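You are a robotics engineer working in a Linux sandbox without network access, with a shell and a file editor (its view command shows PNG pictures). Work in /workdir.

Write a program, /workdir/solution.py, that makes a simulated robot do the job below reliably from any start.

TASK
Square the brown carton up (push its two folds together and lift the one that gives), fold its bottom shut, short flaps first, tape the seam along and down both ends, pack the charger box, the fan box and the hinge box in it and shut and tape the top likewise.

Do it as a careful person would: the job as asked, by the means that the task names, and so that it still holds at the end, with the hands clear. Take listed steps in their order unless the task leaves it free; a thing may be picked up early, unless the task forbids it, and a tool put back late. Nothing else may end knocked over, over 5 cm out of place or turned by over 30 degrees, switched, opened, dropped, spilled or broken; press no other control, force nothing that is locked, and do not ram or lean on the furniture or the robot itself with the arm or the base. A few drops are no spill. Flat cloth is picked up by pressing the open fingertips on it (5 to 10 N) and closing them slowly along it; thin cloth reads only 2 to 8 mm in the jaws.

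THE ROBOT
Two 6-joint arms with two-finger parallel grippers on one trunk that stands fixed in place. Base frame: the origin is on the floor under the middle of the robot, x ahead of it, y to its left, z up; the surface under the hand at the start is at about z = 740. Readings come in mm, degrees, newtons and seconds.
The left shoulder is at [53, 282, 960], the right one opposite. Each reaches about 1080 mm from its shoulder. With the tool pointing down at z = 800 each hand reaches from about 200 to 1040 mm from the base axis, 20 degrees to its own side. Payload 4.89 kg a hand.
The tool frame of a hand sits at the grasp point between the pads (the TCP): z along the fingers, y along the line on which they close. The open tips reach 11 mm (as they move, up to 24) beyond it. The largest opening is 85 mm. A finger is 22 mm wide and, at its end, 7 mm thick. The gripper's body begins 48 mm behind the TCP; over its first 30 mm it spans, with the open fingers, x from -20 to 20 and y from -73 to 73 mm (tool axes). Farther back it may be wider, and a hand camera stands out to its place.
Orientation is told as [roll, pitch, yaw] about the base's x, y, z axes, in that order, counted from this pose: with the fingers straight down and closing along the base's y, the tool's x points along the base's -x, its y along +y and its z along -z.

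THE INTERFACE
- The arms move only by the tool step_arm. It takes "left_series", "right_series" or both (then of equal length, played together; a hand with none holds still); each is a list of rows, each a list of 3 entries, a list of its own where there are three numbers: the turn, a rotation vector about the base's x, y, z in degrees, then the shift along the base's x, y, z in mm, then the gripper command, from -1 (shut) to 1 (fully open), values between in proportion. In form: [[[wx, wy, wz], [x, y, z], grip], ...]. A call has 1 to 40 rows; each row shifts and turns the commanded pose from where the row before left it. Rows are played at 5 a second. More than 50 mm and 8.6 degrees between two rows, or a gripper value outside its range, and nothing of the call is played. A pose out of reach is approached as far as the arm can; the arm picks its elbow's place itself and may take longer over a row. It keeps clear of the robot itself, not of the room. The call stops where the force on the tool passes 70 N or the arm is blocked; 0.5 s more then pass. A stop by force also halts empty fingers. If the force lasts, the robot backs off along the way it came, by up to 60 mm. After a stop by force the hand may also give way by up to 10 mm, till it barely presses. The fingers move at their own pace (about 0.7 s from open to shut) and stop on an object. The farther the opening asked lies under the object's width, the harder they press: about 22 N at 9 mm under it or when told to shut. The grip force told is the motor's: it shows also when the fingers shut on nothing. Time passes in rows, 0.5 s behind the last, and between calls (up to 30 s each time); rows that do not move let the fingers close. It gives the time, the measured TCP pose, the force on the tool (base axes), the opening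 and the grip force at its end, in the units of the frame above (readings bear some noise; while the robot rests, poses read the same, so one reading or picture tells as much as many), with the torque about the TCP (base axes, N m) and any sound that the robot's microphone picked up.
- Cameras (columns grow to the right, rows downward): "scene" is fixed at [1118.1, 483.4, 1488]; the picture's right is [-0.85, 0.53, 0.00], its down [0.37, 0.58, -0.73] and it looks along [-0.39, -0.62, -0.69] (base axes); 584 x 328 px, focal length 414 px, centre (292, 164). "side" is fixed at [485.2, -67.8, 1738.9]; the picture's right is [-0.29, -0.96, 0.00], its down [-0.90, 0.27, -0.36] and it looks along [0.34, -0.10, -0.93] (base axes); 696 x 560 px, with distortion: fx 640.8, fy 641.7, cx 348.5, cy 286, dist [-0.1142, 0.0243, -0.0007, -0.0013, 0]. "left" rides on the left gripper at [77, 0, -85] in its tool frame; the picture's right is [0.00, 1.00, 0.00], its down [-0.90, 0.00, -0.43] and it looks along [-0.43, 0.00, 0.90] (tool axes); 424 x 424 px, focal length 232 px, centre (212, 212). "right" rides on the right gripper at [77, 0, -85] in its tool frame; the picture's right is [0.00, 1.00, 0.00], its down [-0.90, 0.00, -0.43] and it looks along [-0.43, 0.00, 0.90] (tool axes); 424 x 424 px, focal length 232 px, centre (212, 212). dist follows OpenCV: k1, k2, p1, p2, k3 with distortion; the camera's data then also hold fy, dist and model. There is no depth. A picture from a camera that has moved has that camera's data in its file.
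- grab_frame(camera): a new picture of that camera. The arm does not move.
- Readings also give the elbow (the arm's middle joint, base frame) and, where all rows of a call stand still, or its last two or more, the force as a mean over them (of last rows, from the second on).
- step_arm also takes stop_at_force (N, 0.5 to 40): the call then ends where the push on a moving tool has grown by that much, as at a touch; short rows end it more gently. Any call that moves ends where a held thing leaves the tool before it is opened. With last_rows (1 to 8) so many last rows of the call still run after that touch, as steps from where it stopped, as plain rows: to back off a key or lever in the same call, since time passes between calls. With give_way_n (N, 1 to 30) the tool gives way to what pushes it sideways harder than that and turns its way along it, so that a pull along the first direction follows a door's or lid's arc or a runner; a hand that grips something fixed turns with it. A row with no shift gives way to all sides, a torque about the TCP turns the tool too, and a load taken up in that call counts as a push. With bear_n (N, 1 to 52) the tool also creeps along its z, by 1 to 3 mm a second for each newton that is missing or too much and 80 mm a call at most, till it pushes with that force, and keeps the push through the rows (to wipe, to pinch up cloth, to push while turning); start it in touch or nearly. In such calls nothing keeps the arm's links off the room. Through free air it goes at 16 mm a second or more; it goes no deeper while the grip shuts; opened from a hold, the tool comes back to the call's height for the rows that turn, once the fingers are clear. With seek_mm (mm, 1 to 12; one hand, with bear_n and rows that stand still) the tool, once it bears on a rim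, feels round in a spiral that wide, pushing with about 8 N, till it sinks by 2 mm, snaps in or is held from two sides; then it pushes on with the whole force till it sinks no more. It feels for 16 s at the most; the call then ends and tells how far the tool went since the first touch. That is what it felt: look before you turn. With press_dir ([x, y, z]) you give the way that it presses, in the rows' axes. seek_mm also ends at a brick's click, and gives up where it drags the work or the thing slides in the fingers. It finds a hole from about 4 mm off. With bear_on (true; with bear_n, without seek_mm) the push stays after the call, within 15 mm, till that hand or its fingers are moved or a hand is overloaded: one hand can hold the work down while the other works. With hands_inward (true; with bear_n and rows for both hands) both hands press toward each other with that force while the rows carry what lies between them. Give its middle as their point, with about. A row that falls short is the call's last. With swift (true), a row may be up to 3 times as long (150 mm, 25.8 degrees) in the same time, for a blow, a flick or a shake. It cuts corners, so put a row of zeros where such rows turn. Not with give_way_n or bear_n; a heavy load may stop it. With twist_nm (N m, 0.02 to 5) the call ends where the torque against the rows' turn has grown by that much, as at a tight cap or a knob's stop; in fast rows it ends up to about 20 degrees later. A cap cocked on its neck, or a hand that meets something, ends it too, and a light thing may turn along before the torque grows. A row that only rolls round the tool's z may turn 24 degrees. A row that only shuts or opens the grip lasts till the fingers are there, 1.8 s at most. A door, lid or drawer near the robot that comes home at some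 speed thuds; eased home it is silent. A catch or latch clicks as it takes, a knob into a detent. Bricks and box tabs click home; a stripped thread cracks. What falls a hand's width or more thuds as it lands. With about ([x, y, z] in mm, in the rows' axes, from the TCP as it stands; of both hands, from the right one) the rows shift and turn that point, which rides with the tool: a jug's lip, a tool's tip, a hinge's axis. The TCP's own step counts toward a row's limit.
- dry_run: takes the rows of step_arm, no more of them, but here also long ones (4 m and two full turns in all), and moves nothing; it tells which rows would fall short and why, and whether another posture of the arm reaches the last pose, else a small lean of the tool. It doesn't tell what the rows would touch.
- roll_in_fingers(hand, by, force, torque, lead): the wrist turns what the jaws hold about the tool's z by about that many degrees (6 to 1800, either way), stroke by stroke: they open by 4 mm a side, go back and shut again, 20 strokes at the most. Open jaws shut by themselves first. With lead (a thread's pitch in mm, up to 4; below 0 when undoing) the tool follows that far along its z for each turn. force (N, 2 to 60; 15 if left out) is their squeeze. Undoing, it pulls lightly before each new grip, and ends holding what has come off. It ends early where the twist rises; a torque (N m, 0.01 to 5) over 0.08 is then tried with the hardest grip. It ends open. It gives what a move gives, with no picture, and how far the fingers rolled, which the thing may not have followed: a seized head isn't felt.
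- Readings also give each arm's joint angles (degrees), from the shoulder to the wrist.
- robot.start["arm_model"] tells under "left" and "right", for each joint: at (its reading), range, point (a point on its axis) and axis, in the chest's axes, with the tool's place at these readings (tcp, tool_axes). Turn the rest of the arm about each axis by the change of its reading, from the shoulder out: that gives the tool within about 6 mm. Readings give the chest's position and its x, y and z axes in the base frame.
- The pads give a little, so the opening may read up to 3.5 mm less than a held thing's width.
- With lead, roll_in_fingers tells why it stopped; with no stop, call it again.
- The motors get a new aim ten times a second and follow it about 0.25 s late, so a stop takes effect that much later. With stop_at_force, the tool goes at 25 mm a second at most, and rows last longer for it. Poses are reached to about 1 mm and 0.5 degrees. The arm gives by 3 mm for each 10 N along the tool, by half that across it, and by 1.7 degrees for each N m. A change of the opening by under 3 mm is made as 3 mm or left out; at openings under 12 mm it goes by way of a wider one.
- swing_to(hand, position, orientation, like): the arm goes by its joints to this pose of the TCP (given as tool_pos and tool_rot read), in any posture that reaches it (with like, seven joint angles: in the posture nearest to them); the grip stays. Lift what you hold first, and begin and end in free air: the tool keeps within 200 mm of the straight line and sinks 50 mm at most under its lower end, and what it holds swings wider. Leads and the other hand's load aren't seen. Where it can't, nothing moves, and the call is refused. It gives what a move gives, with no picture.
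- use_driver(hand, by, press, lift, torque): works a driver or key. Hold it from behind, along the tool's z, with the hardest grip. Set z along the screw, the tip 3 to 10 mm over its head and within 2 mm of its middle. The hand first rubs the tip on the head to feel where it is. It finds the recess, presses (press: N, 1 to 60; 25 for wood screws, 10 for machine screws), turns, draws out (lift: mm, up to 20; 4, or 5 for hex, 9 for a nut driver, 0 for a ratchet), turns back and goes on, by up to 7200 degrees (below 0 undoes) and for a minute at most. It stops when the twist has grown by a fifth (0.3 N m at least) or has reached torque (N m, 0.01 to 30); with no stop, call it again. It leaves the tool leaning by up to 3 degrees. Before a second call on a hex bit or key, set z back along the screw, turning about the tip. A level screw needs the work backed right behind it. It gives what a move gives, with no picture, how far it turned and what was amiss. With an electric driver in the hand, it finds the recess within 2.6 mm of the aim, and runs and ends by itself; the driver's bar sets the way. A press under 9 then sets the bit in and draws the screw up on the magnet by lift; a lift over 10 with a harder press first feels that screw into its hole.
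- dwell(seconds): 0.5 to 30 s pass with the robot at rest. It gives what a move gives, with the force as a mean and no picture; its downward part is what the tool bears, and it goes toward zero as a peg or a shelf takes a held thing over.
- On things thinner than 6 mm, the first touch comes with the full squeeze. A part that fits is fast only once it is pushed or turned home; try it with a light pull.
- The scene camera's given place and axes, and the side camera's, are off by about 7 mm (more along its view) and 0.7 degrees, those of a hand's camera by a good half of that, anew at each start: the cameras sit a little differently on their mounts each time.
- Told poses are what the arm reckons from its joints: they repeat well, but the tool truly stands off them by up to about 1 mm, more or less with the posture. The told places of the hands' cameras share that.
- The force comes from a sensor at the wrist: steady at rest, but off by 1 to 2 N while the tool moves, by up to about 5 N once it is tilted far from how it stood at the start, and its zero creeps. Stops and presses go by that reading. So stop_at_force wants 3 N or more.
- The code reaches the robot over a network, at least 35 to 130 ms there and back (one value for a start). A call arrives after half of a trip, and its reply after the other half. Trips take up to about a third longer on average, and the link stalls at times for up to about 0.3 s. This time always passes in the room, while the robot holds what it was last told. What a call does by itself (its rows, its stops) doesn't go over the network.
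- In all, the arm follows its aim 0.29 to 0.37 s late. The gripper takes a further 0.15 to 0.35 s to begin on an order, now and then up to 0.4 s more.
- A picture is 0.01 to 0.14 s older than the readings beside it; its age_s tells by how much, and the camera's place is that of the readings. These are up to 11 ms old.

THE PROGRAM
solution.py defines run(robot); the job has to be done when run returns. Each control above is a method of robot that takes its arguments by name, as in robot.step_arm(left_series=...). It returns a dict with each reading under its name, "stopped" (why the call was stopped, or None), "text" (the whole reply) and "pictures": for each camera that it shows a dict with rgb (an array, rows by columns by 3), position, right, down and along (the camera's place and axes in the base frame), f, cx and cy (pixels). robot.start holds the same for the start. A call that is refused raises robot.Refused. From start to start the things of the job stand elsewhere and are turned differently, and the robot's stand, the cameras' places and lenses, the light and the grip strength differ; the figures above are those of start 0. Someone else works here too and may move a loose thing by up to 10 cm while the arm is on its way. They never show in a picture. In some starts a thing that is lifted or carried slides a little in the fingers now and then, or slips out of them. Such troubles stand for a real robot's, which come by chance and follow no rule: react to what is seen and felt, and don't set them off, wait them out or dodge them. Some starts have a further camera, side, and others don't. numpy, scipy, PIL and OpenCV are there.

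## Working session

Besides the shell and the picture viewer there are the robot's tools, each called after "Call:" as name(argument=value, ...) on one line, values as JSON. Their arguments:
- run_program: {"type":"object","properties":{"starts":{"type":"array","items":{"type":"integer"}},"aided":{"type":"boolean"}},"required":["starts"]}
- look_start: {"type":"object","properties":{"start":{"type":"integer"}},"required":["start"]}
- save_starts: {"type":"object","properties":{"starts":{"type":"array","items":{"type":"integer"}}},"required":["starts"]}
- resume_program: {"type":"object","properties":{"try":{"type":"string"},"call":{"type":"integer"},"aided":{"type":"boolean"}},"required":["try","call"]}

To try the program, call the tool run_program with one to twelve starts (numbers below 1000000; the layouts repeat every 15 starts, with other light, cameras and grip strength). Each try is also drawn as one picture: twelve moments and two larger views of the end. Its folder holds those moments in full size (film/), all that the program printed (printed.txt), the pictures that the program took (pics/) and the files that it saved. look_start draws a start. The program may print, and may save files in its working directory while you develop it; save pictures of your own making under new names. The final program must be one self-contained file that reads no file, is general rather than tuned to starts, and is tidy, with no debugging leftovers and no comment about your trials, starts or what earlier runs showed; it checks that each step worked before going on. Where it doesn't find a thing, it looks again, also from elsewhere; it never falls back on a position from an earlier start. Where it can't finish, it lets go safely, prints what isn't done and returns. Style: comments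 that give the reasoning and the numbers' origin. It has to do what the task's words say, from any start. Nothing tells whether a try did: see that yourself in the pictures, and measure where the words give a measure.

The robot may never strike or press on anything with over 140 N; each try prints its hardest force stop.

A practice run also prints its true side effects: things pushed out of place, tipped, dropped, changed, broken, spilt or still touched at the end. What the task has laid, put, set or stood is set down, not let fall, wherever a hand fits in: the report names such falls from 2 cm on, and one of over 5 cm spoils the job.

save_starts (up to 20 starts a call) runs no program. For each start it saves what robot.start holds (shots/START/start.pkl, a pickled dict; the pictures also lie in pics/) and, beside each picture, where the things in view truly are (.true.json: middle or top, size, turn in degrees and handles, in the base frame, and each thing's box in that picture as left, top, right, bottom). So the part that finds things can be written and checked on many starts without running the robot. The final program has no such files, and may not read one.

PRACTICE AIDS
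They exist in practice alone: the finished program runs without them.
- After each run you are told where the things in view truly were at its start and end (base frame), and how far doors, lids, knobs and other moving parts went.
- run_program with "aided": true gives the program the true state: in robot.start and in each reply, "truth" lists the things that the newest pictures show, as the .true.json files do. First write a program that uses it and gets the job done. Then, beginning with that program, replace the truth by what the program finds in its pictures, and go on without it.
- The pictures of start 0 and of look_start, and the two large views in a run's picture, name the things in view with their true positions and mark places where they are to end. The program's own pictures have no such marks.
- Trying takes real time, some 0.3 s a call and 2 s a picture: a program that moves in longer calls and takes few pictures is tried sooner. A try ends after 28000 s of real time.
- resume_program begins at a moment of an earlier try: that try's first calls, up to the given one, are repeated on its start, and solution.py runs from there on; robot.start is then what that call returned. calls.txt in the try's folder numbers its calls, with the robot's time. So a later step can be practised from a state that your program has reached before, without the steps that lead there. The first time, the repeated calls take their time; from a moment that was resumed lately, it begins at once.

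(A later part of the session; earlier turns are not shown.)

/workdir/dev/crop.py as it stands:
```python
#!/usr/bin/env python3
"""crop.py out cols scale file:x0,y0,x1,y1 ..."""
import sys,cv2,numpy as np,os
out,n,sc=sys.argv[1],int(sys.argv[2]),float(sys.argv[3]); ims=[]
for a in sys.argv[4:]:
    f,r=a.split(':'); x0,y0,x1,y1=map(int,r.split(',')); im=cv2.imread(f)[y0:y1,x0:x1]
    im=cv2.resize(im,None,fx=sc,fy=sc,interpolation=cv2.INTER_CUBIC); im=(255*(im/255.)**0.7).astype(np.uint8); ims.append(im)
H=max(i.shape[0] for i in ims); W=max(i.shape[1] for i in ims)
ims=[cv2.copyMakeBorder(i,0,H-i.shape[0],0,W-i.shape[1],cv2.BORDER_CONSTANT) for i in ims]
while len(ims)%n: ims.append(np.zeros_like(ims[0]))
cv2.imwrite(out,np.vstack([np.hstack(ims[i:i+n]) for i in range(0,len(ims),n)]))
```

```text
truly, parts that move: brown carton back bottom flap turns from 90 (shut) to 0 (open) degrees: 0 at the start, 0 to 90.5 on the way, 90 at the end; brown carton back wall turns from 90 (shut) to 0 (open) degrees: 178 at the start, 45 to 178 on the way, 91.1 at the end; brown carton back top flap turns from 90 (shut) to 0 (open) degrees: 0 at the start, -0.8 to 90.3 on the way, 90.2 at the end; brown carton front bottom flap turns from 90 (shut) to 0 (open) degrees: 0 at the start, 0 to 90.6 on the way, 90 at the end; brown carton left bottom flap turns from 90 (shut) to 0 (open) degrees: 0 at the start, 0 to 159.7 on the way, 89.7 at the end; brown carton left wall turns from 90 (shut) to 0 (open) degrees: 2 at the start, 2 to 135 on the way, 88.9 at the end; brown carton front top flap turns from 90 (shut) to 0 (open) degrees: 0 at the start, 0 to 90.3 on the way, 90.2 at the end; brown carton left top flap turns from 90 (shut) to 0 (open) degrees: 0 at the start, 0 to 93.5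 on the way, 89.9 at the end
DONE

start 23: the program ran to its end; ended at 371 s after 182 calls; force stops 0; side effects: carton front bottom is still touched; picture: runs/049_start23/film.png
truly, at the start (base frame, mm): brown carton middle [805.0, -181.0, 742.0], turned -88.0 degrees; charger box middle [729.0, 41.0, 758.0], turned -157.0 degrees; brown carton inside top [761.0, -183.0, 818.0], turned -88.0 degrees; fan box middle [862.0, 31.0, 752.0], turned 8.0 degrees; hinge box middle [1016.0, 48.0, 753.0], turned -34.0 degrees; brown carton back bottom flap middle [722.0, -335.0, 751.0], turned to 0.0 degrees (shut 90.0, open 0.0); brown carton front bottom flap middle [716.0, -185.0, 742.0], turned to 0.0 degrees (shut 90.0, open 0.0); brown carton left bottom flap middle [719.0, -150.0, 748.0], turned to 0.0 degrees (shut 90.0, open 0.0); brown carton back wall middle [811.0, -331.0, 751.0], turned to 178.0 degrees (shut 90.0, open 0.0); brown carton left wall middle [804.0, -146.0, 748.0], turned to 2.0 degrees (shut 90.0, open 0.0); brown carton back top flap middle [900.0, -327.0, 751.0], turned to 0.0 degrees (shut 90.0, open 0.0)
truly, at the end (base frame, mm): brown carton middle [580.0, 101.0, 906.0], turned 0.0 degrees; charger box middle [729.0, 41.0, 758.0], turned -157.0 degrees; brown carton inside top [580.0, 176.0, 953.0], turned 0.0 degrees; fan box middle [876.0, 74.0, 752.0], turned 0.0 degrees; hinge box middle [1016.0, 48.0, 753.0], turned -34.0 degrees; brown carton front bottom flap middle [580.0, 115.0, 991.0], turned to 26.6 degrees (shut 90.0, open 0.0); brown carton back bottom flap middle [586.0, 226.0, 989.0], turned to 42.0 degrees (shut 90.0, open 0.0); brown carton right bottom flap middle [657.0, 178.0, 947.0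], turned to 102.4 degrees (shut 90.0, open 0.0); brown carton left bottom flap middle [509.0, 174.0, 956.0], turned to 88.8 degrees (shut 90.0, open 0.0); brown carton right wall middle [695.0, 177.0, 908.0], turned to 87.4 degrees (shut 90.0, open 0.0); brown carton back wall middle [586.0, 254.0, 911.0], turned to 92.6 degrees (shut 90.0, open 0.0); brown carton left wall middle [471.0, 177.0, 908.0], turned to 87.4 degrees (shut 90.0, open 0.0); brown carton front top flap middle [580.0, 104.0, 817.0], turned to 0.6 degrees (shut 90.0, open 0.0); brown carton right top flap middle [696.0, 180.0, 823.0], turned to -1.4 degrees (shut 90.0, open 0.0); brown carton back top flap middle [586.0, 257.0, 822.0], turned to -0.6 degrees (shut 90.0, open 0.0); brown carton left top flap middle [471.0, 180.0, 823.0], turned to 0.2 degrees (shut 90.0, open 0.0)
truly, parts that move: brown carton back bottom flap turns from 90 (shut) to 0 (open) degrees: 0 at the start, 0 to 89.2 on the way, 42 at the end; brown carton front bottom flap turns from 90 (shut) to 0 (open) degrees: 0 at the start, 0 to 87.7 on the way, 26.6 at the end; brown carton left bottom flap turns from 90 (shut) to 0 (open) degrees: 0 at the start, 0 to 147.1 on the way, 88.8 at the end; brown carton back wall turns from 90 (shut) to 0 (open) degrees: 178 at the start, 45 to 178 on the way, 92.6 at the end; brown carton left wall turns from 90 (shut) to 0 (open) degrees: 2 at the start, 2 to 135 on the way, 87.4 at the end; brown carton back top flap turns from 90 (shut) to 0 (open) degrees: 0 at the start, -2.4 to 6.5 on the way, -0.6 at the end; brown carton left top flap turns from 90 (shut) to 0 (open) degrees: 0 at the start, 0 to 0.2 on the way, 0.2 at the end; brown carton front top flap turns from 90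 (shut) to 0 (open) degrees: 0 at the start, -7.1 to 13.7 on the way, 0.6 at the end
!! taping the bottom: the roller does not find the carton #138 press<lay_tape<tape
!! taping the bottom: a pose is out of the right hand's reach #161 travel<look<see_carton
!! taping the bottom: a pose is out of the right hand's reach #170 travel<look<see_carton
!! taping the bottom: a pose is out of the right hand's reach #179 travel<look<see_carton
FAILED taping the bottom

start 24: the program ran to its end; ended at 863 s after 378 calls; force stops 0; side effects: none; picture: runs/049_start24/film.png
truly, at the start (base frame, mm): charger box middle [689.0, 61.0, 758.0], turned -96.0 degrees; brown carton inside top [800.0, -165.0, 818.0], turned -90.0 degrees; fan box middle [776.0, 18.0, 752.0], turned -93.0 degrees; hinge box middle [957.0, 44.0, 753.0], turned 134.0 degrees; brown carton back bottom flap middle [756.0, -315.0, 751.0], turned to 0.0 degrees (shut 90.0, open 0.0); brown carton back wall middle [845.0, -315.0, 751.0], turned to 178.0 degrees (shut 90.0, open 0.0); red tape gun middle [859.0, -573.0, 769.0], turned 5.0 degrees; brown carton front bottom flap middle [756.0, -165.0, 742.0], turned to 0.0 degrees (shut 90.0, open 0.0); brown carton back top flap middle [934.0, -315.0, 751.0], turned to 0.0 degrees (shut 90.0, open 0.0); brown carton left bottom flap middle [760.0, -130.0, 748.0], turned to 0.0 degrees (shut 90.0, open 0.0); brown carton left wall middle [845.0, -130.0, 748.0], turned to 2.0 degrees (shut 90.0, open 0.0); green plug middle [886.0, 160.0, 746.0], turned 1.0 degrees
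truly, at the end (base frame, mm): brown carton middle [829.0, -170.0, 792.0], turned -41.0 degrees; charger box middle [788.0, -238.0, 765.0], turned 140.0 degrees; brown carton inside top [778.0, -228.0, 748.0], turned -41.0 degrees; fan box middle [787.0, -237.0, 795.0], turned 139.0 degrees; hinge box middle [787.0, -236.0, 820.0], turned 139.0 degrees; brown carton front top flap middle [804.0, -199.0, 843.0], turned to 90.2 degrees (shut 90.0, open 0.0); brown carton back top flap middle [755.0, -259.0, 843.0], turned to 90.2 degrees (shut 90.0, open 0.0); brown carton right top flap middle [834.0, -279.0, 839.0], turned to 89.9 degrees (shut 90.0, open 0.0); brown carton left top flap middle [725.0, -180.0, 839.0], turned to 89.9 degrees (shut 90.0, open 0.0); brown carton back wall middle [730.0, -288.0, 792.0], turned to 91.5 degrees (shut 90.0, open 0.0); brown carton right wall middle [863.0, -303.0, 792.0], turned to 88.5 degrees (shut 90.0, open 0.0); brown carton left wall middle [696.0, -155.0, 792.0], turned to 88.5 degrees (shut 90.0, open 0.0); brown carton front bottom flap middle [804.0, -199.0, 742.0], turned to 90.0 degrees (shut 90.0, open 0.0); brown carton back bottom flap middle [755.0, -259.0, 742.0], turned to 90.0 degrees (shut 90.0, open 0.0); brown carton right bottom flap middle [834.0, -279.0, 745.0], turned to 89.7 degrees (shut 90.0, open 0.0); brown carton left bottom flap middle [725.0, -180.0, 745.0], turned to 89.7 degrees (shut 90.0, open 0.0)
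truly, parts that move: brown carton back bottom flap turns from 90 (shut) to 0 (open) degrees: 0 at the start, 0 to 90.3 on the way, 90 at the end; brown carton back wall turns from 90 (shut) to 0 (open) degrees: 178 at the start, 45 to 178 on the way, 91.5 at the end; brown carton front bottom flap turns from 90 (shut) to 0 (open) degrees: 0 at the start, 0 to 90.3 on the way, 90 at the end; brown carton back top flap turns from 90 (shut) to 0 (open) degrees: 0 at the start, -0.3 to 90.2 on the way, 90.2 at the end; brown carton left bottom flap turns from 90 (shut) to 0 (open) degrees: 0 at the start, 0 to 167.9 on the way, 89.7 at the end; brown carton left wall turns from 90 (shut) to 0 (open) degrees: 2 at the start, 2 to 135 on the way, 88.5 at the end; brown carton left top flap turns from 90 (shut) to 0 (open) degrees: 0 at the start, 0 to 93.5 on the way, 89.9 at the end; brown carton front top flap turns from 90 (shut) to 0 (open) degrees: 0 at the start, 0 to 90.3 on the way, 90.2 at the end
DONE

start 25: the program ran to its end; ended at 952 s after 406 calls; force stops 0; side effects: none; picture: runs/049_start25/film.png
truly, at the start (base frame, mm): brown carton middle [790.0, -234.0, 742.0], turned -75.0 degrees; charger box middle [712.0, -14.0, 758.0], turned -91.0 degrees; brown carton inside top [747.0, -246.0, 818.0], turned -75.0 degrees; fan box middle [803.0, -52.0, 752.0], turned 168.0 degrees; hinge box middle [951.0, -35.0, 753.0], turned 127.0 degrees; brown carton back bottom flap middle [743.0, -402.0, 751.0], turned to 0.0 degrees (shut 90.0, open 0.0); brown carton back wall middle [829.0, -379.0, 751.0], turned to 178.0 degrees (shut 90.0, open 0.0); brown carton front bottom flap middle [704.0, -257.0, 742.0], turned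 to 0.0 degrees (shut 90.0, open 0.0); brown carton left bottom flap middle [699.0, -222.0, 748.0], turned to 0.0 degrees (shut 90.0, open 0.0); brown carton back top flap middle [914.0, -356.0, 751.0], turned to 0.0 degrees (shut 90.0, open 0.0); brown carton left wall middle [781.0, -200.0, 748.0], turned to 2.0 degrees (shut 90.0, open 0.0)
truly, at the end (base frame, mm): brown carton middle [818.0, -164.0, 792.0], turned -42.0 degrees; charger box middle [776.0, -228.0, 765.0], turned 139.0 degrees; fan box middle [776.0, -228.0, 795.0], turned 139.0 degrees; hinge box middle [776.0, -228.0, 820.0], turned 140.0 degrees; brown carton front top flap middle [792.0, -192.0, 843.0], turned to 90.3 degrees (shut 90.0, open 0.0); brown carton back top flap middle [744.0, -252.0, 843.0], turned to 90.3 degrees (shut 90.0, open 0.0); brown carton left top flap middle [714.0, -172.0, 839.0], turned to 89.9 degrees (shut 90.0, open 0.0); brown carton right top flap middle [822.0, -272.0, 839.0], turned to 89.9 degrees (shut 90.0, open 0.0); brown carton back wall middle [718.0, -281.0, 792.0], turned to 91.8 degrees (shut 90.0, open 0.0); brown carton left wall middle [685.0, -147.0, 792.0], turned to 88.2 degrees (shut 90.0, open 0.0); brown carton right wall middle [851.0, -297.0, 792.0], turned to 88.2 degrees (shut 90.0, open 0.0); brown carton front bottom flap middle [792.0, -192.0, 742.0], turned to 90.0 degrees (shut 90.0, open 0.0); brown carton back bottom flap middle [744.0, -252.0, 742.0], turned to 90.0 degrees (shut 90.0, open 0.0); brown carton left bottom flap middle [714.0, -172.0, 745.0], turned to 89.7 degrees (shut 90.0, open 0.0); brown carton right bottom flap middle [822.0, -272.0, 745.0], turned to 89.7 degrees (shut 90.0, open 0.0); green plug middle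 [886.0, 110.0, 746.0], turned 1.0 degrees
truly, parts that move: brown carton back bottom flap turns from 90 (shut) to 0 (open) degrees: 0 at the start, 0 to 90.4 on the way, 90 at the end; brown carton back wall turns from 90 (shut) to 0 (open) degrees: 178 at the start, 45 to 178 on the way, 91.8 at the end; brown carton front bottom flap turns from 90 (shut) to 0 (open) degrees: 0 at the start, 0 to 90.6 on the way, 90 at the end; brown carton left bottom flap turns from 90 (shut) to 0 (open) degrees: 0 at the start, 0 to 167.3 on the way, 89.7 at the end; brown carton back top flap turns from 90 (shut) to 0 (open) degrees: 0 at the start, -0.3 to 90.3 on the way, 90.3 at the end; brown carton left wall turns from 90 (shut) to 0 (open) degrees: 2 at the start, 2 to 135 on the way, 88.2 at the end; brown carton left top flap turns from 90 (shut) to 0 (open) degrees: 0 at the start, 0 to 93.4 on the way, 89.9 at the end; brown carton front top flap turns from 90 (shut) to 0 (open) degrees: 0 at the start, 0 to 90.3 on the way, 90.3 at the end
!! taping the top: the thing has slipped out of the fingers #375 move<put_gun_back<tape
DONE

start 26: the program ran to its end; ended at 1212 s after 540 calls; force stops 0; side effects: none; picture: runs/049_start26/film.png
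truly, at the start (base frame, mm): brown carton middle [809.0, -188.0, 742.0], turned -88.0 degrees; charger box middle [682.0, 26.0, 758.0], turned 126.0 degrees; brown carton inside top [764.0, -190.0, 818.0], turned -88.0 degrees; fan box middle [853.0, 1.0, 752.0], turned 25.0 degrees; hinge box middle [982.0, 36.0, 753.0], turned -48.0 degrees; brown carton back bottom flap middle [727.0, -342.0, 751.0], turned to 0.0 degrees (shut 90.0, open 0.0); brown carton back wall middle [816.0, -338.0, 751.0], turned to 178.0 degrees (shut 90.0, open 0.0); brown carton front bottom flap middle [720.0, -192.0, 742.0], turned to 0.0 degrees (shut 90.0, open 0.0); brown carton left bottom flap middle [723.0, -157.0, 748.0], turned to 0.0 degrees (shut 90.0, open 0.0); brown carton back top flap middle [904.0, -334.0, 751.0], turned to 0.0 degrees (shut 90.0, open 0.0); brown carton left wall middle [808.0, -153.0, 748.0], turned to 2.0 degrees (shut 90.0, open 0.0); brown carton front top flap middle [898.0, -185.0, 742.0], turned to 0.0 degrees (shut 90.0, open 0.0); brown carton left top flap middle [892.0, -150.0, 748.0], turned to 0.0 degrees (shut 90.0, open 0.0); red tape gun middle [804.0, -622.0, 769.0], turned -10.0 degrees; green plug middle [836.0, 160.0, 746.0], turned 1.0 degrees; white plug middle [866.0, 184.0, 746.0], turned 1.0 degrees
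truly, at the end (base frame, mm): brown carton middle [777.0, -163.0, 792.0], turned -41.0 degrees; charger box middle [735.0, -228.0, 765.0], turned 140.0 degrees; fan box middle [733.0, -227.0, 795.0], turned -40.0 degrees; hinge box middle [733.0, -227.0, 820.0], turned -40.0 degrees; brown carton front top flap middle [752.0, -192.0, 843.0], turned to 90.3 degrees (shut 90.0, open 0.0); brown carton back top flap middle [703.0, -252.0, 843.0], turned to 90.2 degrees (shut 90.0, open 0.0); brown carton right top flap middle [783.0, -271.0, 839.0], turned to 90.0 degrees (shut 90.0, open 0.0); brown carton left top flap middle [672.0, -174.0, 839.0], turned to 89.9 degrees (shut 90.0, open 0.0); brown carton back wall middle [678.0, -281.0, 792.0], turned to 90.8 degrees (shut 90.0, open 0.0); brown carton right wall middle [812.0, -295.0, 792.0], turned to 89.2 degrees (shut 90.0, open 0.0); brown carton left wall middle [643.0, -150.0, 792.0], turned to 89.2 degrees (shut 90.0, open 0.0); brown carton front bottom flap middle [752.0, -192.0, 742.0], turned to 90.0 degrees (shut 90.0, open 0.0); brown carton back bottom flap middle [703.0, -252.0, 742.0], turned to 90.0 degrees (shut 90.0, open 0.0); brown carton right bottom flap middle [783.0, -271.0, 745.0], turned to 89.7 degrees (shut 90.0, open 0.0); brown carton left bottom flap middle [672.0, -174.0, 745.0], turned to 89.7 degrees (shut 90.0, open 0.0); green plug middle [836.0, 160.0, 746.0], turned 1.0 degrees
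truly, parts that move: brown carton back bottom flap turns from 90 (shut) to 0 (open) degrees: 0 at the start, 0 to 90.5 on the way, 90 at the end; brown carton back wall turns from 90 (shut) to 0 (open) degrees: 178 at the start, 45 to 178 on the way, 90.8 at the end; brown carton front bottom flap turns from 90 (shut) to 0 (open) degrees: 0 at the start, 0 to 90.6 on the way, 90 at the end; brown carton left bottom flap turns from 90 (shut) to 0 (open) degrees: 0 at the start, 0 to 160.8 on the way, 89.7 at the end; brown carton back top flap turns from 90 (shut) to 0 (open) degrees: 0 at the start, -0.9 to 90.3 on the way, 90.2 at the end; brown carton left wall turns from 90 (shut) to 0 (open) degrees: 2 at the start, 2 to 135 on the way, 89.2 at the end; brown carton front top flap turns from 90 (shut) to 0 (open) degrees: 0 at the start, 0 to 90.3 on the way, 90.3 at the end; brown carton left top flap turns from 90 (shut) to 0 (open) degrees: 0 at the start, 0 to 94 on the way, 89.9 at the end
!! taping the bottom: the tape has not taken #155 tape<g
!! taping the top: the tape has not taken #457 tape<g
DONE

start 28: the program ran to its end; ended at 856 s after 371 calls; force stops 0; side effects: none; picture: runs/049_start28/film.png
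truly, at the start (base frame, mm): brown carton middle [813.0, -220.0, 742.0], turned -89.0 degrees; charger box middle [690.0, -13.0, 758.0], turned -101.0 degrees; brown carton inside top [768.0, -220.0, 818.0], turned -89.0 degrees; fan box middle [831.0, -30.0, 752.0], turned 29.0 degrees; hinge box middle [999.0, -40.0, 753.0], turned 173.0 degrees; brown carton back bottom flap middle [726.0, -371.0, 751.0], turned to 0.0 degrees (shut 90.0, open 0.0); brown carton front bottom flap middle [724.0, -221.0, 742.0], turned to 0.0 degrees (shut 90.0, open 0.0); brown carton back wall middle [815.0, -369.0, 751.0], turned to 178.0 degrees (shut 90.0, open 0.0); brown carton left bottom flap middle [727.0, -186.0, 748.0], turned to 0.0 degrees (shut 90.0, open 0.0); brown carton left wall middle [812.0, -184.0, 748.0], turned to 2.0 degrees (shut 90.0, open 0.0); green plug middle [836.0, 110.0, 746.0], turned 1.0 degrees; brown carton back top flap middle [904.0, -368.0, 751.0], turned to 0.0 degrees (shut 90.0, open 0.0); red tape gun middle [820.0, -576.0, 769.0], turned 21.0 degrees; white plug middle [866.0, 134.0, 746.0], turned 1.0 degrees; brown carton front top flap middle [902.0, -218.0, 742.0], turned to 0.0 degrees (shut 90.0, open 0.0); brown carton left top flap middle [897.0, -183.0, 748.0], turned to 0.0 degrees (shut 90.0, open 0.0)
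truly, at the end (base frame, mm): brown carton middle [779.0, -163.0, 792.0], turned -42.0 degrees; charger box middle [737.0, -229.0, 765.0], turned 140.0 degrees; brown carton inside top [727.0, -220.0, 748.0], turned -42.0 degrees; fan box middle [737.0, -229.0, 795.0], turned -41.0 degrees; hinge box middle [737.0, -228.0, 820.0], turned 138.0 degrees; brown carton front top flap middle [753.0, -191.0, 843.0], turned to 90.3 degrees (shut 90.0, open 0.0); brown carton back top flap middle [704.0, -252.0, 843.0], turned to 90.3 degrees (shut 90.0, open 0.0); brown carton left top flap middle [675.0, -171.0, 839.0], turned to 90.0 degrees (shut 90.0, open 0.0); brown carton right top flap middle [782.0, -272.0, 839.0], turned to 90.0 degrees (shut 90.0, open 0.0); brown carton back wall middle [679.0, -280.0, 792.0], turned to 91.8 degrees (shut 90.0, open 0.0); brown carton left wall middle [646.0, -146.0, 792.0], turned to 88.2 degrees (shut 90.0, open 0.0); brown carton right wall middle [811.0, -297.0, 792.0], turned to 88.2 degrees (shut 90.0, open 0.0); brown carton front bottom flap middle [753.0, -191.0, 742.0], turned to 90.0 degrees (shut 90.0, open 0.0); brown carton back bottom flap middle [704.0, -252.0, 742.0], turned to 90.0 degrees (shut 90.0, open 0.0); brown carton left bottom flap middle [675.0, -171.0, 745.0], turned to 89.7 degrees (shut 90.0, open 0.0); brown carton right bottom flap middle [782.0, -272.0, 745.0], turned to 89.7 degrees (shut 90.0, open 0.0)
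truly, parts that move: brown carton back bottom flap turns from 90 (shut) to 0 (open) degrees: 0 at the start, 0 to 90.4 on the way, 90 at the end; brown carton front bottom flap turns from 90 (shut) to 0 (open) degrees: 0 at the start, 0 to 90.5 on the way, 90 at the end; brown carton back wall turns from 90 (shut) to 0 (open) degrees: 178 at the start, 45 to 178 on the way, 91.8 at the end; brown carton left bottom flap turns from 90 (shut) to 0 (open) degrees: 0 at the start, 0 to 161 on the way, 89.7 at the end; brown carton left wall turns from 90 (shut) to 0 (open) degrees: 2 at the start, 2 to 135 on the way, 88.2 at the end; brown carton back top flap turns from 90 (shut) to 0 (open) degrees: 0 at the start, -0.4 to 90.3 on the way, 90.3 at the end; brown carton front top flap turns from 90 (shut) to 0 (open) degrees: 0 at the start, 0 to 90.3 on the way, 90.3 at the end; brown carton left top flap turns from 90 (shut) to 0 (open) degrees: 0 at the start, 0 to 93.7 on the way, 90 at the end
DONE

start 29: the program ran to its end; ended at 959 s after 401 calls; force stops 0; side effects: none; picture: runs/049_start29/film.png
truly, at the start (base frame, mm): brown carton middle [779.0, -266.0, 742.0], turned -99.0 degrees; charger box middle [711.0, -48.0, 758.0], turned -74.0 degrees; brown carton inside top [735.0, -259.0, 818.0], turned -99.0 degrees; fan box middle [869.0, -68.0, 752.0], turned -28.0 degrees; hinge box middle [961.0, 25.0, 753.0], turned 176.0 degrees; brown carton back bottom flap middle [668.0, -401.0, 751.0], turned to 0.0 degrees (shut 90.0, open 0.0); brown carton front bottom flap middle [691.0, -253.0, 742.0], turned to 0.0 degrees (shut 90.0, open 0.0); brown carton back wall middle [756.0, -414.0, 751.0], turned to 178.0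 degrees (shut 90.0, open 0.0); brown carton left bottom flap middle [700.0, -218.0, 748.0], turned to 0.0 degrees (shut 90.0, open 0.0); brown carton left wall middle [784.0, -232.0, 748.0], turned to 2.0 degrees (shut 90.0, open 0.0); green plug middle [836.0, 110.0, 746.0], turned 1.0 degrees; brown carton back top flap middle [844.0, -428.0, 751.0], turned to 0.0 degrees (shut 90.0, open 0.0); white plug middle [866.0, 134.0, 746.0], turned 1.0 degrees; brown carton front top flap middle [867.0, -280.0, 742.0], turned to 0.0 degrees (shut 90.0, open 0.0); brown carton left top flap middle [868.0, -245.0, 748.0], turned to 0.0 degrees (shut 90.0, open 0.0); red plug middle [894.0, 102.0, 747.0], turned 179.0 degrees
truly, at the end (base frame, mm): brown carton middle [777.0, -161.0, 792.0], turned -42.0 degrees; charger box middle [737.0, -222.0, 765.0], turned 140.0 degrees; brown carton inside top [726.0, -218.0, 748.0], turned -42.0 degrees; fan box middle [737.0, -223.0, 795.0], turned -41.0 degrees; hinge box middle [735.0, -224.0, 820.0], turned 139.0 degrees; brown carton front top flap middle [752.0, -190.0, 843.0], turned to 90.3 degrees (shut 90.0, open 0.0); brown carton back top flap middle [704.0, -251.0, 843.0], turned to 90.3 degrees (shut 90.0, open 0.0); brown carton right top flap middle [782.0, -270.0, 839.0], turned to 89.9 degrees (shut 90.0, open 0.0); brown carton left top flap middle [674.0, -170.0, 839.0], turned to 89.9 degrees (shut 90.0, open 0.0); brown carton back wall middle [678.0, -279.0, 792.0], turned to 92.1 degrees (shut 90.0, open 0.0); brown carton right wall middle [811.0, -295.0, 792.0], turned to 87.9 degrees (shut 90.0, open 0.0); brown carton left wall middle [645.0, -145.0, 792.0], turned to 87.9 degrees (shut 90.0, open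 0.0); brown carton front bottom flap middle [752.0, -190.0, 742.0], turned to 90.0 degrees (shut 90.0, open 0.0); brown carton back bottom flap middle [704.0, -251.0, 742.0], turned to 90.0 degrees (shut 90.0, open 0.0); brown carton right bottom flap middle [782.0, -270.0, 745.0], turned to 89.7 degrees (shut 90.0, open 0.0); brown carton left bottom flap middle [674.0, -170.0, 745.0], turned to 89.7 degrees (shut 90.0, open 0.0)
truly, parts that move: brown carton back bottom flap turns from 90 (shut) to 0 (open) degrees: 0 at the start, 0 to 90.5 on the way, 90 at the end; brown carton front bottom flap turns from 90 (shut) to 0 (open) degrees: 0 at the start, 0 to 90.4 on the way, 90 at the end; brown carton back wall turns from 90 (shut) to 0 (open) degrees: 178 at the start, 45 to 178 on the way, 92.1 at the end; brown carton left bottom flap turns from 90 (shut) to 0 (open) degrees: 0 at the start, 0 to 155.4 on the way, 89.7 at the end; brown carton left wall turns from 90 (shut) to 0 (open) degrees: 2 at the start, 2 to 135 on the way, 87.9 at the end; brown carton back top flap turns from 90 (shut) to 0 (open) degrees: 0 at the start, 0 to 90.3 on the way, 90.3 at the end; brown carton front top flap turns from 90 (shut) to 0 (open) degrees: 0 at the start, 0 to 90.3 on the way, 90.3 at the end; brown carton left top flap turns from 90 (shut) to 0 (open) degrees: 0 at the start, 0 to 93.7 on the way, 89.9 at the end
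DONE
```

```bash
cd /workdir; mkdir -p tmp/src_049 && cp src/*.py tmp/src_049/; for s in 16 23; do echo "--- $s"; awk '/^== 4/{p=1} p' runs/049_start$s/log.txt | cut -c1-170 | head -24; awk -F'[# ]' '$2>=104 && $2<=146' runs/049_start$s/trace.txt | cut -c1-150; done
```

```text
--- 16
== 4 #89 t226 carton (728,-268,-37.2)
   #92 search_bench red (713,-715,7.7) q0.89
   #106 MOVED red tape gun [ 803. -685.  769.    8.    0.] > [ 656. -421. 1106.  127.   94.]
   #106 in hand [42.5 35.7  1.5 -0.6] 0.99
   #120 STOP stopped in row 1 (left hand): the held thing left the tool; the commanded pose is now the measured one
!! taping the bottom: the roller does not find the carton #140 press<along_end<lay_tape
   #141 MOVED red tape gun [ 656. -421. 1106.  127.   94.] > [ 537. -122.  983.  -38.   90.]
  <trouble> #142 t338 c[683.0, -333.0, 866.0] yaw-36.0 tilt90 kbf=90 ktf=1 kw=91 fbf=90 lbf=100 ltf=0 lw=89 rbf=90 rtf=-0 rw=89 
Trouble in taping the bottom: the roller does not find the carton.
   #143 >> heard: snap
   #148 MOVED red tape gun [ 537. -122.  983.  -38.   90.] > [ 705. -398. 1158.   10.    4.]
   #148 in hand [43.1 35.   1.8 -0.4] 0.99
   #155 MOVED red tape gun [ 705. -398. 1158.   10.    4.] > [ 809. -705.  769.  -12.    0.]
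   #155 search_bench red (716,-702,-12.1) q0.88
   #160 fit_carton S01 (740,-269,-30.7) skew0.0 q0.95 true [ 738.5 -268.5  866. ] yaw -30.0 k91.4
   #160 fit_carton S01a (742,-270,-30.7) skew0.0 q0.89 true [ 738.5 -268.5  866. ] yaw -30.0 k91.4
   #166 fit_carton S01 (740,-268,-30.6) skew0.0 q0.89 true [ 738.5 -268.5  866. ] yaw -30.0 k91.4
   #169 search_bench red (715,-702,-12.1) q0.89
   #183 MOVED red tape gun [ 809. -705.  769.  -12.    0.] > [ 642. -434. 1092. -168.   77.]
   #183 in hand [64.4 19.9 11.1 -1. ] 0.99
   #198 STOP stopped in row 1 (left hand): the held thing left the tool; the commanded pose is now the measured one
   #219 >> heard: snap
   #226 MOVED red tape gun [ 642. -434. 1092. -168.   77.] > [ 721. -396. 1158.   10.    3.]
   #226 in hand [43.6 16.   1.4 -0.1] 0.99
#107 t270 lay_tape r[ 906.8 -405.1 1164.5] F[ 0.2 -0.6 -4.7] g22 
#108 t272 lay_tape r[ 906.  -404.8 1061. ] F[ 0.  -0.9 -4.7] g22 
#109 t274 roll r[ 893.  -395.  1064.6] F[ 3.4 -2.6 -5.2] g22  rip
#110 t276 roll r[ 890.5 -393.3 1065.1] F[ 5.7 -4.1 -4.3] g22 
#111 t278 roll r[ 890.9 -393.2 1080.1] F[ 4.3 -3.8 -5.4] g22  rip
#112 t279 roll r[ 889.5 -392.8 1080.9] F[ 5.8 -4.8 -4.7] g22 
#113 t281 roll r[ 889.1 -392.2 1096.7] F[ 4.9 -5.1 -6.1] g22  rip
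#114 t284 roll r[ 852.1 -364.1 1127.2] F[-0.1 -0.9 -4.6] g22  rip
#115 t287 roll r[ 812.5 -335.1 1132.4] F[ 0.7 -0.6  0.1] g22 
#116 t289 roll r[ 812.  -335.  1132.4] F[ 0.9 -0.7  3.4] g22 
#117 t290 roll r[ 812.  -335.  1132.4] F[ 0.6 -0.9  3.6] g22 
#118 t292 roll r[ 812.3 -335.4 1132.4] F[ 0.3 -0.8  5.2] g22 
#119 t294 roll r[ 784.5 -313.8 1132.3] F[ 0.7 -1.4  5. ] g22  rip
#120 t295 make_way l[ 705.  -260.7  964.2] F[-0.1 -0.2 -0.2] g66 T
#121 t296 make_way l[ 705.3 -260.6  973.9] F[-0.7 -0.4 -0.7] g66 
#122 t299 make_way l[ 769.9 -192.1  978.8] F[-0.2 -1.3  1. ] g0 
#123 t300 make_way l[ 760.7 -204.2  946.7] F[ 0.7 -1.   0.6] g0 
#124 t303 keep_pressing l[ 760.4 -204.2  942.5] F[-1.1 -1.1 15.1] g0 
#125 t304 roll r[ 783.8 -312.9 1132.4] F[ 0.4 -0.4  5.8] g22 
#126 t307 roll r[ 748.2 -286.7 1132.4] F[ 1.6 -0.7  5.8] g22  rip
#127 t311 roll r[ 664.2 -222.2 1128.2] F[ 1.8 -0.5  4.6] g22  rip, rip
#128 t313 roll r[ 664.2 -222.2 1128.2] F[ 1.6 -0.6  4.9] g22 
#129 t318 roll r[ 537.7 -125.3 1077.7] F[ 1.1 -0.6  5.9] g22  rip, rip
#130 t322 roll r[ 486.5  -85.6 1010.3] F[ 1.   0.5 -1.7] g22 
#131 t324 roll r[ 485.4  -85.1 1002.2] F[-0.6  1.6 -2. ] g22  rip
#132 t325 roll r[ 486.9  -85.8 1002.4] F[-4.1  4.1 -1.3] g22 
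#133 t327 roll r[486.8 -85.9 984.7] F[-3.6  4.2 -1.3] g22  rip
#134 t329 roll r[486.9 -85.9 984.6] F[-3.7  4.  -1.4] g22 
#135 t330 roll r[487.4 -86.3 984.4] F[-3.1  3.7 -2.2] g22 
#136 t332 roll r[487.4 -87.1 984.2] F[-5.6  5.5 -1.3] g22 
#137 t334 roll r[487.5 -87.1 984.4] F[-4.   3.7 -2.5] g22 
#138 t335 roll r[487.7 -86.9 984. ] F[-6.   5.2 -1.4] g22 
#139 t337 roll r[487.9 -86.8 984.2] F[-3.8  3.7 -2.9] g22 
#140 t338 roll r[487.9 -86.8 984.3] F[-3.6  3.7 -2.8] g22 
#143 t341 <lambda> l[ 750.8 -133.5 1003.7] F[ 0.1 -1.4  0.7] g0 r[ 490.2  -87.9 1165. ] F[ 1.1  0.7 -2.2] g22  snap
#144 t342 rise l[ 750.3 -133.3 1035.6] F[ 0.1 -1.6  0.6] g0 
#145 t347 <lambda> l[ 600.2  130.7 1035.9] F[ 0.2 -0.4  0.2] g0 
#146 t355 put_gun_back r[ 650.8 -424.7 1164.5] F[ 0.   0.5 -3.3] g22 
--- 23
== 4 #89 t216 carton (778,-202,-40.0)
   #92 search_bench red (790,-668,25.0) q0.89
   #106 MOVED red tape gun [ 866. -613.  769.   25.    0.] > [ 654. -423. 1107.  135.   91.]
   #106 in hand [46.2 37.9  1.4 -0.8] 0.99
   #126 STOP stopped in row 1 (left hand): the held thing left the tool; the commanded pose is now the measured one
!! taping the bottom: the roller does not find the carton #138 press<lay_tape<tape
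   #139 MOVED red tape gun [ 654. -423. 1107.  135.   91.] > [ 848. -255. 1050.   19.   95.]
  <trouble> #140 t312 c[756.0, -143.0, 864.0] yaw-82.0 tilt89 kbf=34 ktf=-1 kw=90 fbf=66 ftf=14 lbf=88 ltf=0 lw=90 rbf=148 rtf=-0 rw=90 
Trouble in taping the bottom: the roller does not find the carton.
   #143 >> heard: snap
   #146 MOVED fan box [862.  31. 752.   8.   0.] > [876.  74. 752.   0.   0.]
   #146 MOVED red tape gun [ 848. -255. 1050.   19.   95.] > [ 705. -399. 1158.    9.    6.]
   #146 in hand [42.2 33.8  0.6 -2.3] 0.98
   #153 MOVED red tape gun [ 705. -399. 1158.    9.    6.] > [ 879. -631.  769.    5.    0.]
   #153 search_bench red (788,-656,4.6) q0.88
   #154 >> the right forearm leant on something, up to 33 N
   #154 STOP stopped in row 4 (right hand): the arm was blocked; the commanded pose is now the measured one
   #158 fit_carton S01 (1844,-1112,-31.8) skew0.0 q0.00 true [582.5 177.  907.5] yaw 0.0 k92.6
   #158 fit_carton S01a (1417,-539,160.9) skew0.0 q0.00 true [582.5 177.  907.5] yaw 0.0 k92.6
   #161 fit_carton S01 (1345,-908,73.4) skew0.0 q0.00 true [582.5 177.5 908.5] yaw 0.0 k92.6
   #161 fit_carton S01a (1205,-830,59.2) skew0.0 q0.00 true [582.5 177.5 908.5] yaw 0.0 k92.6
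!! taping the bottom: a pose is out of the right hand's reach #161 travel<look<see_carton
  <trouble> #163 t355 c[579.0, 101.0, 906.0] yaw0.0 tilt88 kbf=42 ktf=-1 kw=93 fbf=27 ftf=1 lbf=89 ltf=0 lw=87 rbf=102 rtf=-1 rw=87 
Trouble in taping the bottom: a pose is out of the right hand's reach.
#107 t260 lay_tape r[ 948.6 -347.3 1161.9] F[-0.3  0.5 -2.3] g22 
#108 t262 lay_tape r[ 947.1 -346.2 1057.6] F[-0.2  0.5 -2.3] g22 
#109 t263 roll r[ 934.9 -336.1 1060.7] F[ 1.6 -0.4 -2.4] g22 
#110 t265 roll r[ 932.3 -333.9 1061.4] F[ 3.4 -1.5 -2.8] g22  rip
#111 t266 roll r[ 930.3 -332.5 1061.9] F[ 4.6 -3.9 -2.5] g22 
#112 t268 roll r[ 929.9 -332.4 1077.3] F[ 3.8 -3.3 -4.1] g22  rip
#113 t270 roll r[ 929.4 -332.1 1077.4] F[ 4.9 -3.5 -3. ] g22 
#114 t271 roll r[ 928.7 -332.3 1093.2] F[ 3.9 -2.6 -3.9] g22  rip
#115 t273 roll r[ 928.  -330.8 1093.6] F[ 4.5 -4.3 -4.1] g22 
#116 t276 roll r[ 893.5 -301.6 1125.3] F[ 2.6 -1.7 -2.2] g22 
#117 t279 roll r[ 857.9 -271.1 1128.8] F[ 6.4 -3.2 -4. ] g24 
#118 t280 roll r[ 857.4 -271.6 1126.9] F[ 5.9 -3.2 -2.2] g24 
#119 t282 roll r[ 857.3 -271.7 1126.4] F[ 5.2 -3.   1.9] g24 
#120 t283 roll r[ 856.8 -271.9 1126.5] F[ 4.9 -3.2  4.9] g24 
#121 t284 roll r[ 856.8 -271.9 1126.5] F[ 4.7 -3.1  5.1] g24 
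#122 t286 roll r[ 856.3 -272.  1126.5] F[ 5.2 -3.2  6.8] g24 
#123 t289 roll r[ 830.3 -248.3 1125.3] F[ 8.1 -2.7  2.3] g30 
#124 t290 roll r[ 830.6 -248.4 1125.4] F[ 7.1 -2.   4.6] g30 
#125 t292 roll r[ 829.7 -247.9 1125.5] F[ 8.  -2.2  5.7] g30 
#126 t293 make_way l[ 749.2 -220.6  961.9] F[0.5 1.8 0.5] g65 T
#127 t294 make_way l[ 749.7 -222.5  978.1] F[0.7 1.4 0.5] g65 
#128 t296 make_way l[ 821.2 -131.6  984.7] F[-5.  -6.2 10.8] g16 
#129 t298 make_way l[ 815.2 -136.3  962. ] F[ 0.5  9.7 25.5] g21 
#130 t300 keep_pressing l[ 814.9 -137.4  962. ] F[ 1.1  8.2 15. ] g21 
#131 t301 roll r[ 828.4 -247.  1119.2] F[-1.4  1.7 -0.6] g22 
#132 t303 roll r[ 828.1 -247.  1117.7] F[-1.2  2.8  1.9] g22 
#133 t304 roll r[ 828.2 -247.1 1116.2] F[-1.8  2.2  1.2] g22 
#134 t306 roll r[ 828.  -247.  1114.2] F[-1.4  2.5  2.2] g22 
#135 t307 roll r[ 828.  -246.6 1113.5] F[-2.5  2.3  2.2] g22 
#136 t309 roll r[ 828.  -246.9 1111.8] F[-1.6  3.   2.1] g23 
#137 t310 roll r[ 828.1 -246.4 1110.4] F[-2.7  1.9  2. ] g23 
#138 t312 roll r[ 827.8 -247.  1108.8] F[-1.9  3.3  0.7] g23 
#141 t314 <lambda> l[ 808.8  -69.9 1024.9] F[0.5 1.1 0.2] g4 r[ 829.4 -247.6 1164.7] F[-0.4 -0.2 -3.6] g23 
#142 t314 rise l[ 807.8  -69.8 1037.4] F[ 0.5  1.2 -0.5] g4 
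#143 t318 <lambda> l[ 599.4  126.6 1037.3] F[ 0.6  0.1 -0.1] g5  snap
#144 t324 put_gun_back r[ 649.2 -425.3 1164.4] F[-0.8  1.  -3.4] g23 
```

```bash
cd /workdir && awk '/^== 2/{p=1} p{print} /^== 4/{exit}' runs/049_start23/log.txt | cut -c1-190; awk -F'[# ]' '$2>=66 && $2<=106' runs/049_start23/trace.txt | cut -c1-170; ls runs/049_start23/pics/*.png | tr '\n' ' ' | sed 's#runs/049_start23/pics/##g'
```

```text
== 2 #40 t97 carton (762,-238,-79.5)
   #53 fit_carton S00 (753,-252,-79.6) skew-1.1 q0.85 true [ 752.5 -249.5  866. ] yaw -80.0 k90.0
   #53 fit_carton L00 (802,-249,-79.9) skew-7.6 q0.19 true [ 752.5 -249.5  866. ] yaw -80.0 k90.0
   #66 fit_carton S00 (764,-234,-41.9) skew-0.8 q0.81 true [ 763.5 -232.   866. ] yaw -42.0 k90.4
== 3 #66 t162 carton (764,-234,-41.9)
  <tuck_short_flaps> #74 t185 c[707.0, -284.0, 866.0] yaw-42.0 tilt90 kbf=0 ktf=1 kw=91 fbf=0 ftf=0 lbf=87 ltf=0 lw=89 rbf=103 rtf=-0 rw=89 
  <release_long_flaps> #83 t203 c[714.0, -278.0, 866.0] yaw-40.0 tilt90 kbf=44 ktf=0 kw=91 fbf=43 ftf=2 lbf=87 ltf=0 lw=89 rbf=103 rtf=-0 rw=89 
   #89 fit_carton S01 (778,-202,-40.0) skew0.0 q0.89 true [ 779.5 -200.5  866. ] yaw -39.0 k91.5
== 4 #89 t216 carton (778,-202,-40.0)
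#67 t164 come_beside l[ 601.5  129.  1045.3] F[0.6 0.6 0.1] g0 r[ 763.2 -228.9 1206.3] F[0.6 1.4 0.3] g0 
#68 t168 come_beside l[ 658.  -139.8 1040.7] F[0.2 0.9 0. ] g0 r[ 870.1 -328.1 1040.5] F[0.  1.3 0.5] g0 
#69 t171 come_beside l[ 658.3 -139.6  991.1] F[0.2 0.5 0.6] g0 r[ 870.4 -327.8  990.2] F[0.8 0.9 0.6] g0 
#70 t176 tuck l[ 710.3 -185.2  905.4] F[ 1.4 -0.7  3. ] g0 r[ 818.5 -280.3  905.1] F[-2.7  1.7  3.8] g0 
#71 t178 tuck l[ 701.8 -177.8  893.3] F[ 1.7 -0.9  1.3] g0 r[ 826.6 -288.3  893.2] F[-2.1  3.4  2.9] g0 
#73 t185 tuck l[ 709.6 -185.3  967.7] F[ 0.9  0.8 -0.3] g0 r[ 819.3 -282.1  966.2] F[0.7 0.4 0.6] g0 
#75 t186 fold_long_flaps l[ 690.4 -167.5 1064.1] F[ 0.3  0.7 -0.3] g0 r[ 839.  -299.7 1063.2] F[0.7 1.1 0.3] g0 
#76 t187 come_beside l[ 690.3 -167.5 1064.2] F[ 0.2  0.7 -0.1] g0 r[ 838.8 -299.6 1062.9] F[0.3 0.8 0.2] g0 
#77 t191 come_beside l[ 838.  -132.3 1036.7] F[0.1 1.6 1.2] g0 r[ 685.5 -323.3 1041.8] F[-0.4  0.1  0.8] g0 
#78 t193 come_beside l[ 838.2 -132.5  986.5] F[0.6 1.7 0.8] g0 r[ 685.9 -323.3  992.1] F[1.1 0.3 0.8] g0 
#79 t198 bend_long_flaps l[ 788.3 -187.2  980. ] F[4.  5.5 4. ] g0 r[ 735.3 -268.   982.2] F[-3.8 -2.7  3.4] g0 
#80 t200 bend_long_flaps l[ 775.1 -202.7  945.2] F[0.9 4.3 5.6] g0 r[ 747.2 -254.   946.9] F[-2.2  0.3  7.9] g0 
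#81 t202 bend_long_flaps l[ 789.1 -186.3  979.9] F[0.  1.5 1.4] g0 r[ 733.7 -269.9  984.7] F[0.8 0.5 0.4] g0 
#82 t203 release_long_flaps l[ 789.7 -186.7 1029.3] F[0.5 1.9 0.4] g0 r[ 733.7 -270.1 1043.8] F[ 0.3  0.4 -0.2] g0 
#84 t207 hold_down l[ 749.5 -220.7 1014.8] F[0.8 1.6 0.8] g66 r[ 602.4 -500.1 1043.7] F[0.8 0.7 0. ] g0 
#85 t209 hold_down l[ 748.9 -221.4  948.5] F[ 0.9 -0.8 10.4] g68 
#86 t212 keep_pressing l[ 749.6 -221.9  943.4] F[ 0.8 -1.5 13.6] g68 
#87 t215 see_carton r[ 767.7 -233.1 1131.7] F[0.  0.9 0.4] g0 
#90 t224 close_in r[ 773.  -659.1  873.6] F[-0.2  0.   0.4] g65 
#93 t227 take_gun r[ 775.  -657.2  823.4] F[-0.4  0.1  0.7] g65 
#94 t230 take_gun r[ 822.3 -652.2  772. ] F[-0.8 -0.2  0.8] g65 
#95 t233 grip r[ 822.5 -652.5  772.3] F[ 0.6 -0.3  0.5] g22 
#96 t235 take_gun r[ 822.1 -652.8  831.7] F[-0.3 -0.2 -3.7] g22 
#97 t236 take_gun r[ 821.8 -653.5  971.9] F[-0.7 -0.6 -3.5] g22 
#98 t240 take_gun r[ 649.6 -424.7 1164.9] F[ 0.3  0.1 -3.4] g22 
#99 t248 lay_tape r[ 650.  -424.1 1165.2] F[-1.7  0.5 -3. ] g22 
#101 t252 lay_tape r[ 649.2 -424.5 1165.6] F[-0.2  0.8 -3.6] g22 
#103 t255 lay_tape r[ 649.7 -424.4 1165.8] F[ 0.5  0.6 -3.3] g22 
000_left.png 000_right.png 000_scene.png 000_side.png 004_left.png 005_right.png 017_right.png 034_scene.png 054_right.png 070_right.png 087_right.png 097_scene.png 107_scene.png 114_right.png 117_right.png 134_right.png 170_scene.png 171_side.png 177_right.png 185_right.png 191_right.png 194_right.png 195_scene.png 196_side.png 200_right.png 203_right.png 204_scene.png 205_side.png 209_right.png 212_right.png 213_scene.png 214_side.png 
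```

```bash
cd /workdir && P=runs/049_start23/pics; python3 dev/crop.py tmp/a.png 3 2 $P/114_right.png:60,40,380,330 $P/107_scene.png:200,20,520,310 $P/170_scene.png:200,20,520,310
```

```text
(no output)
```

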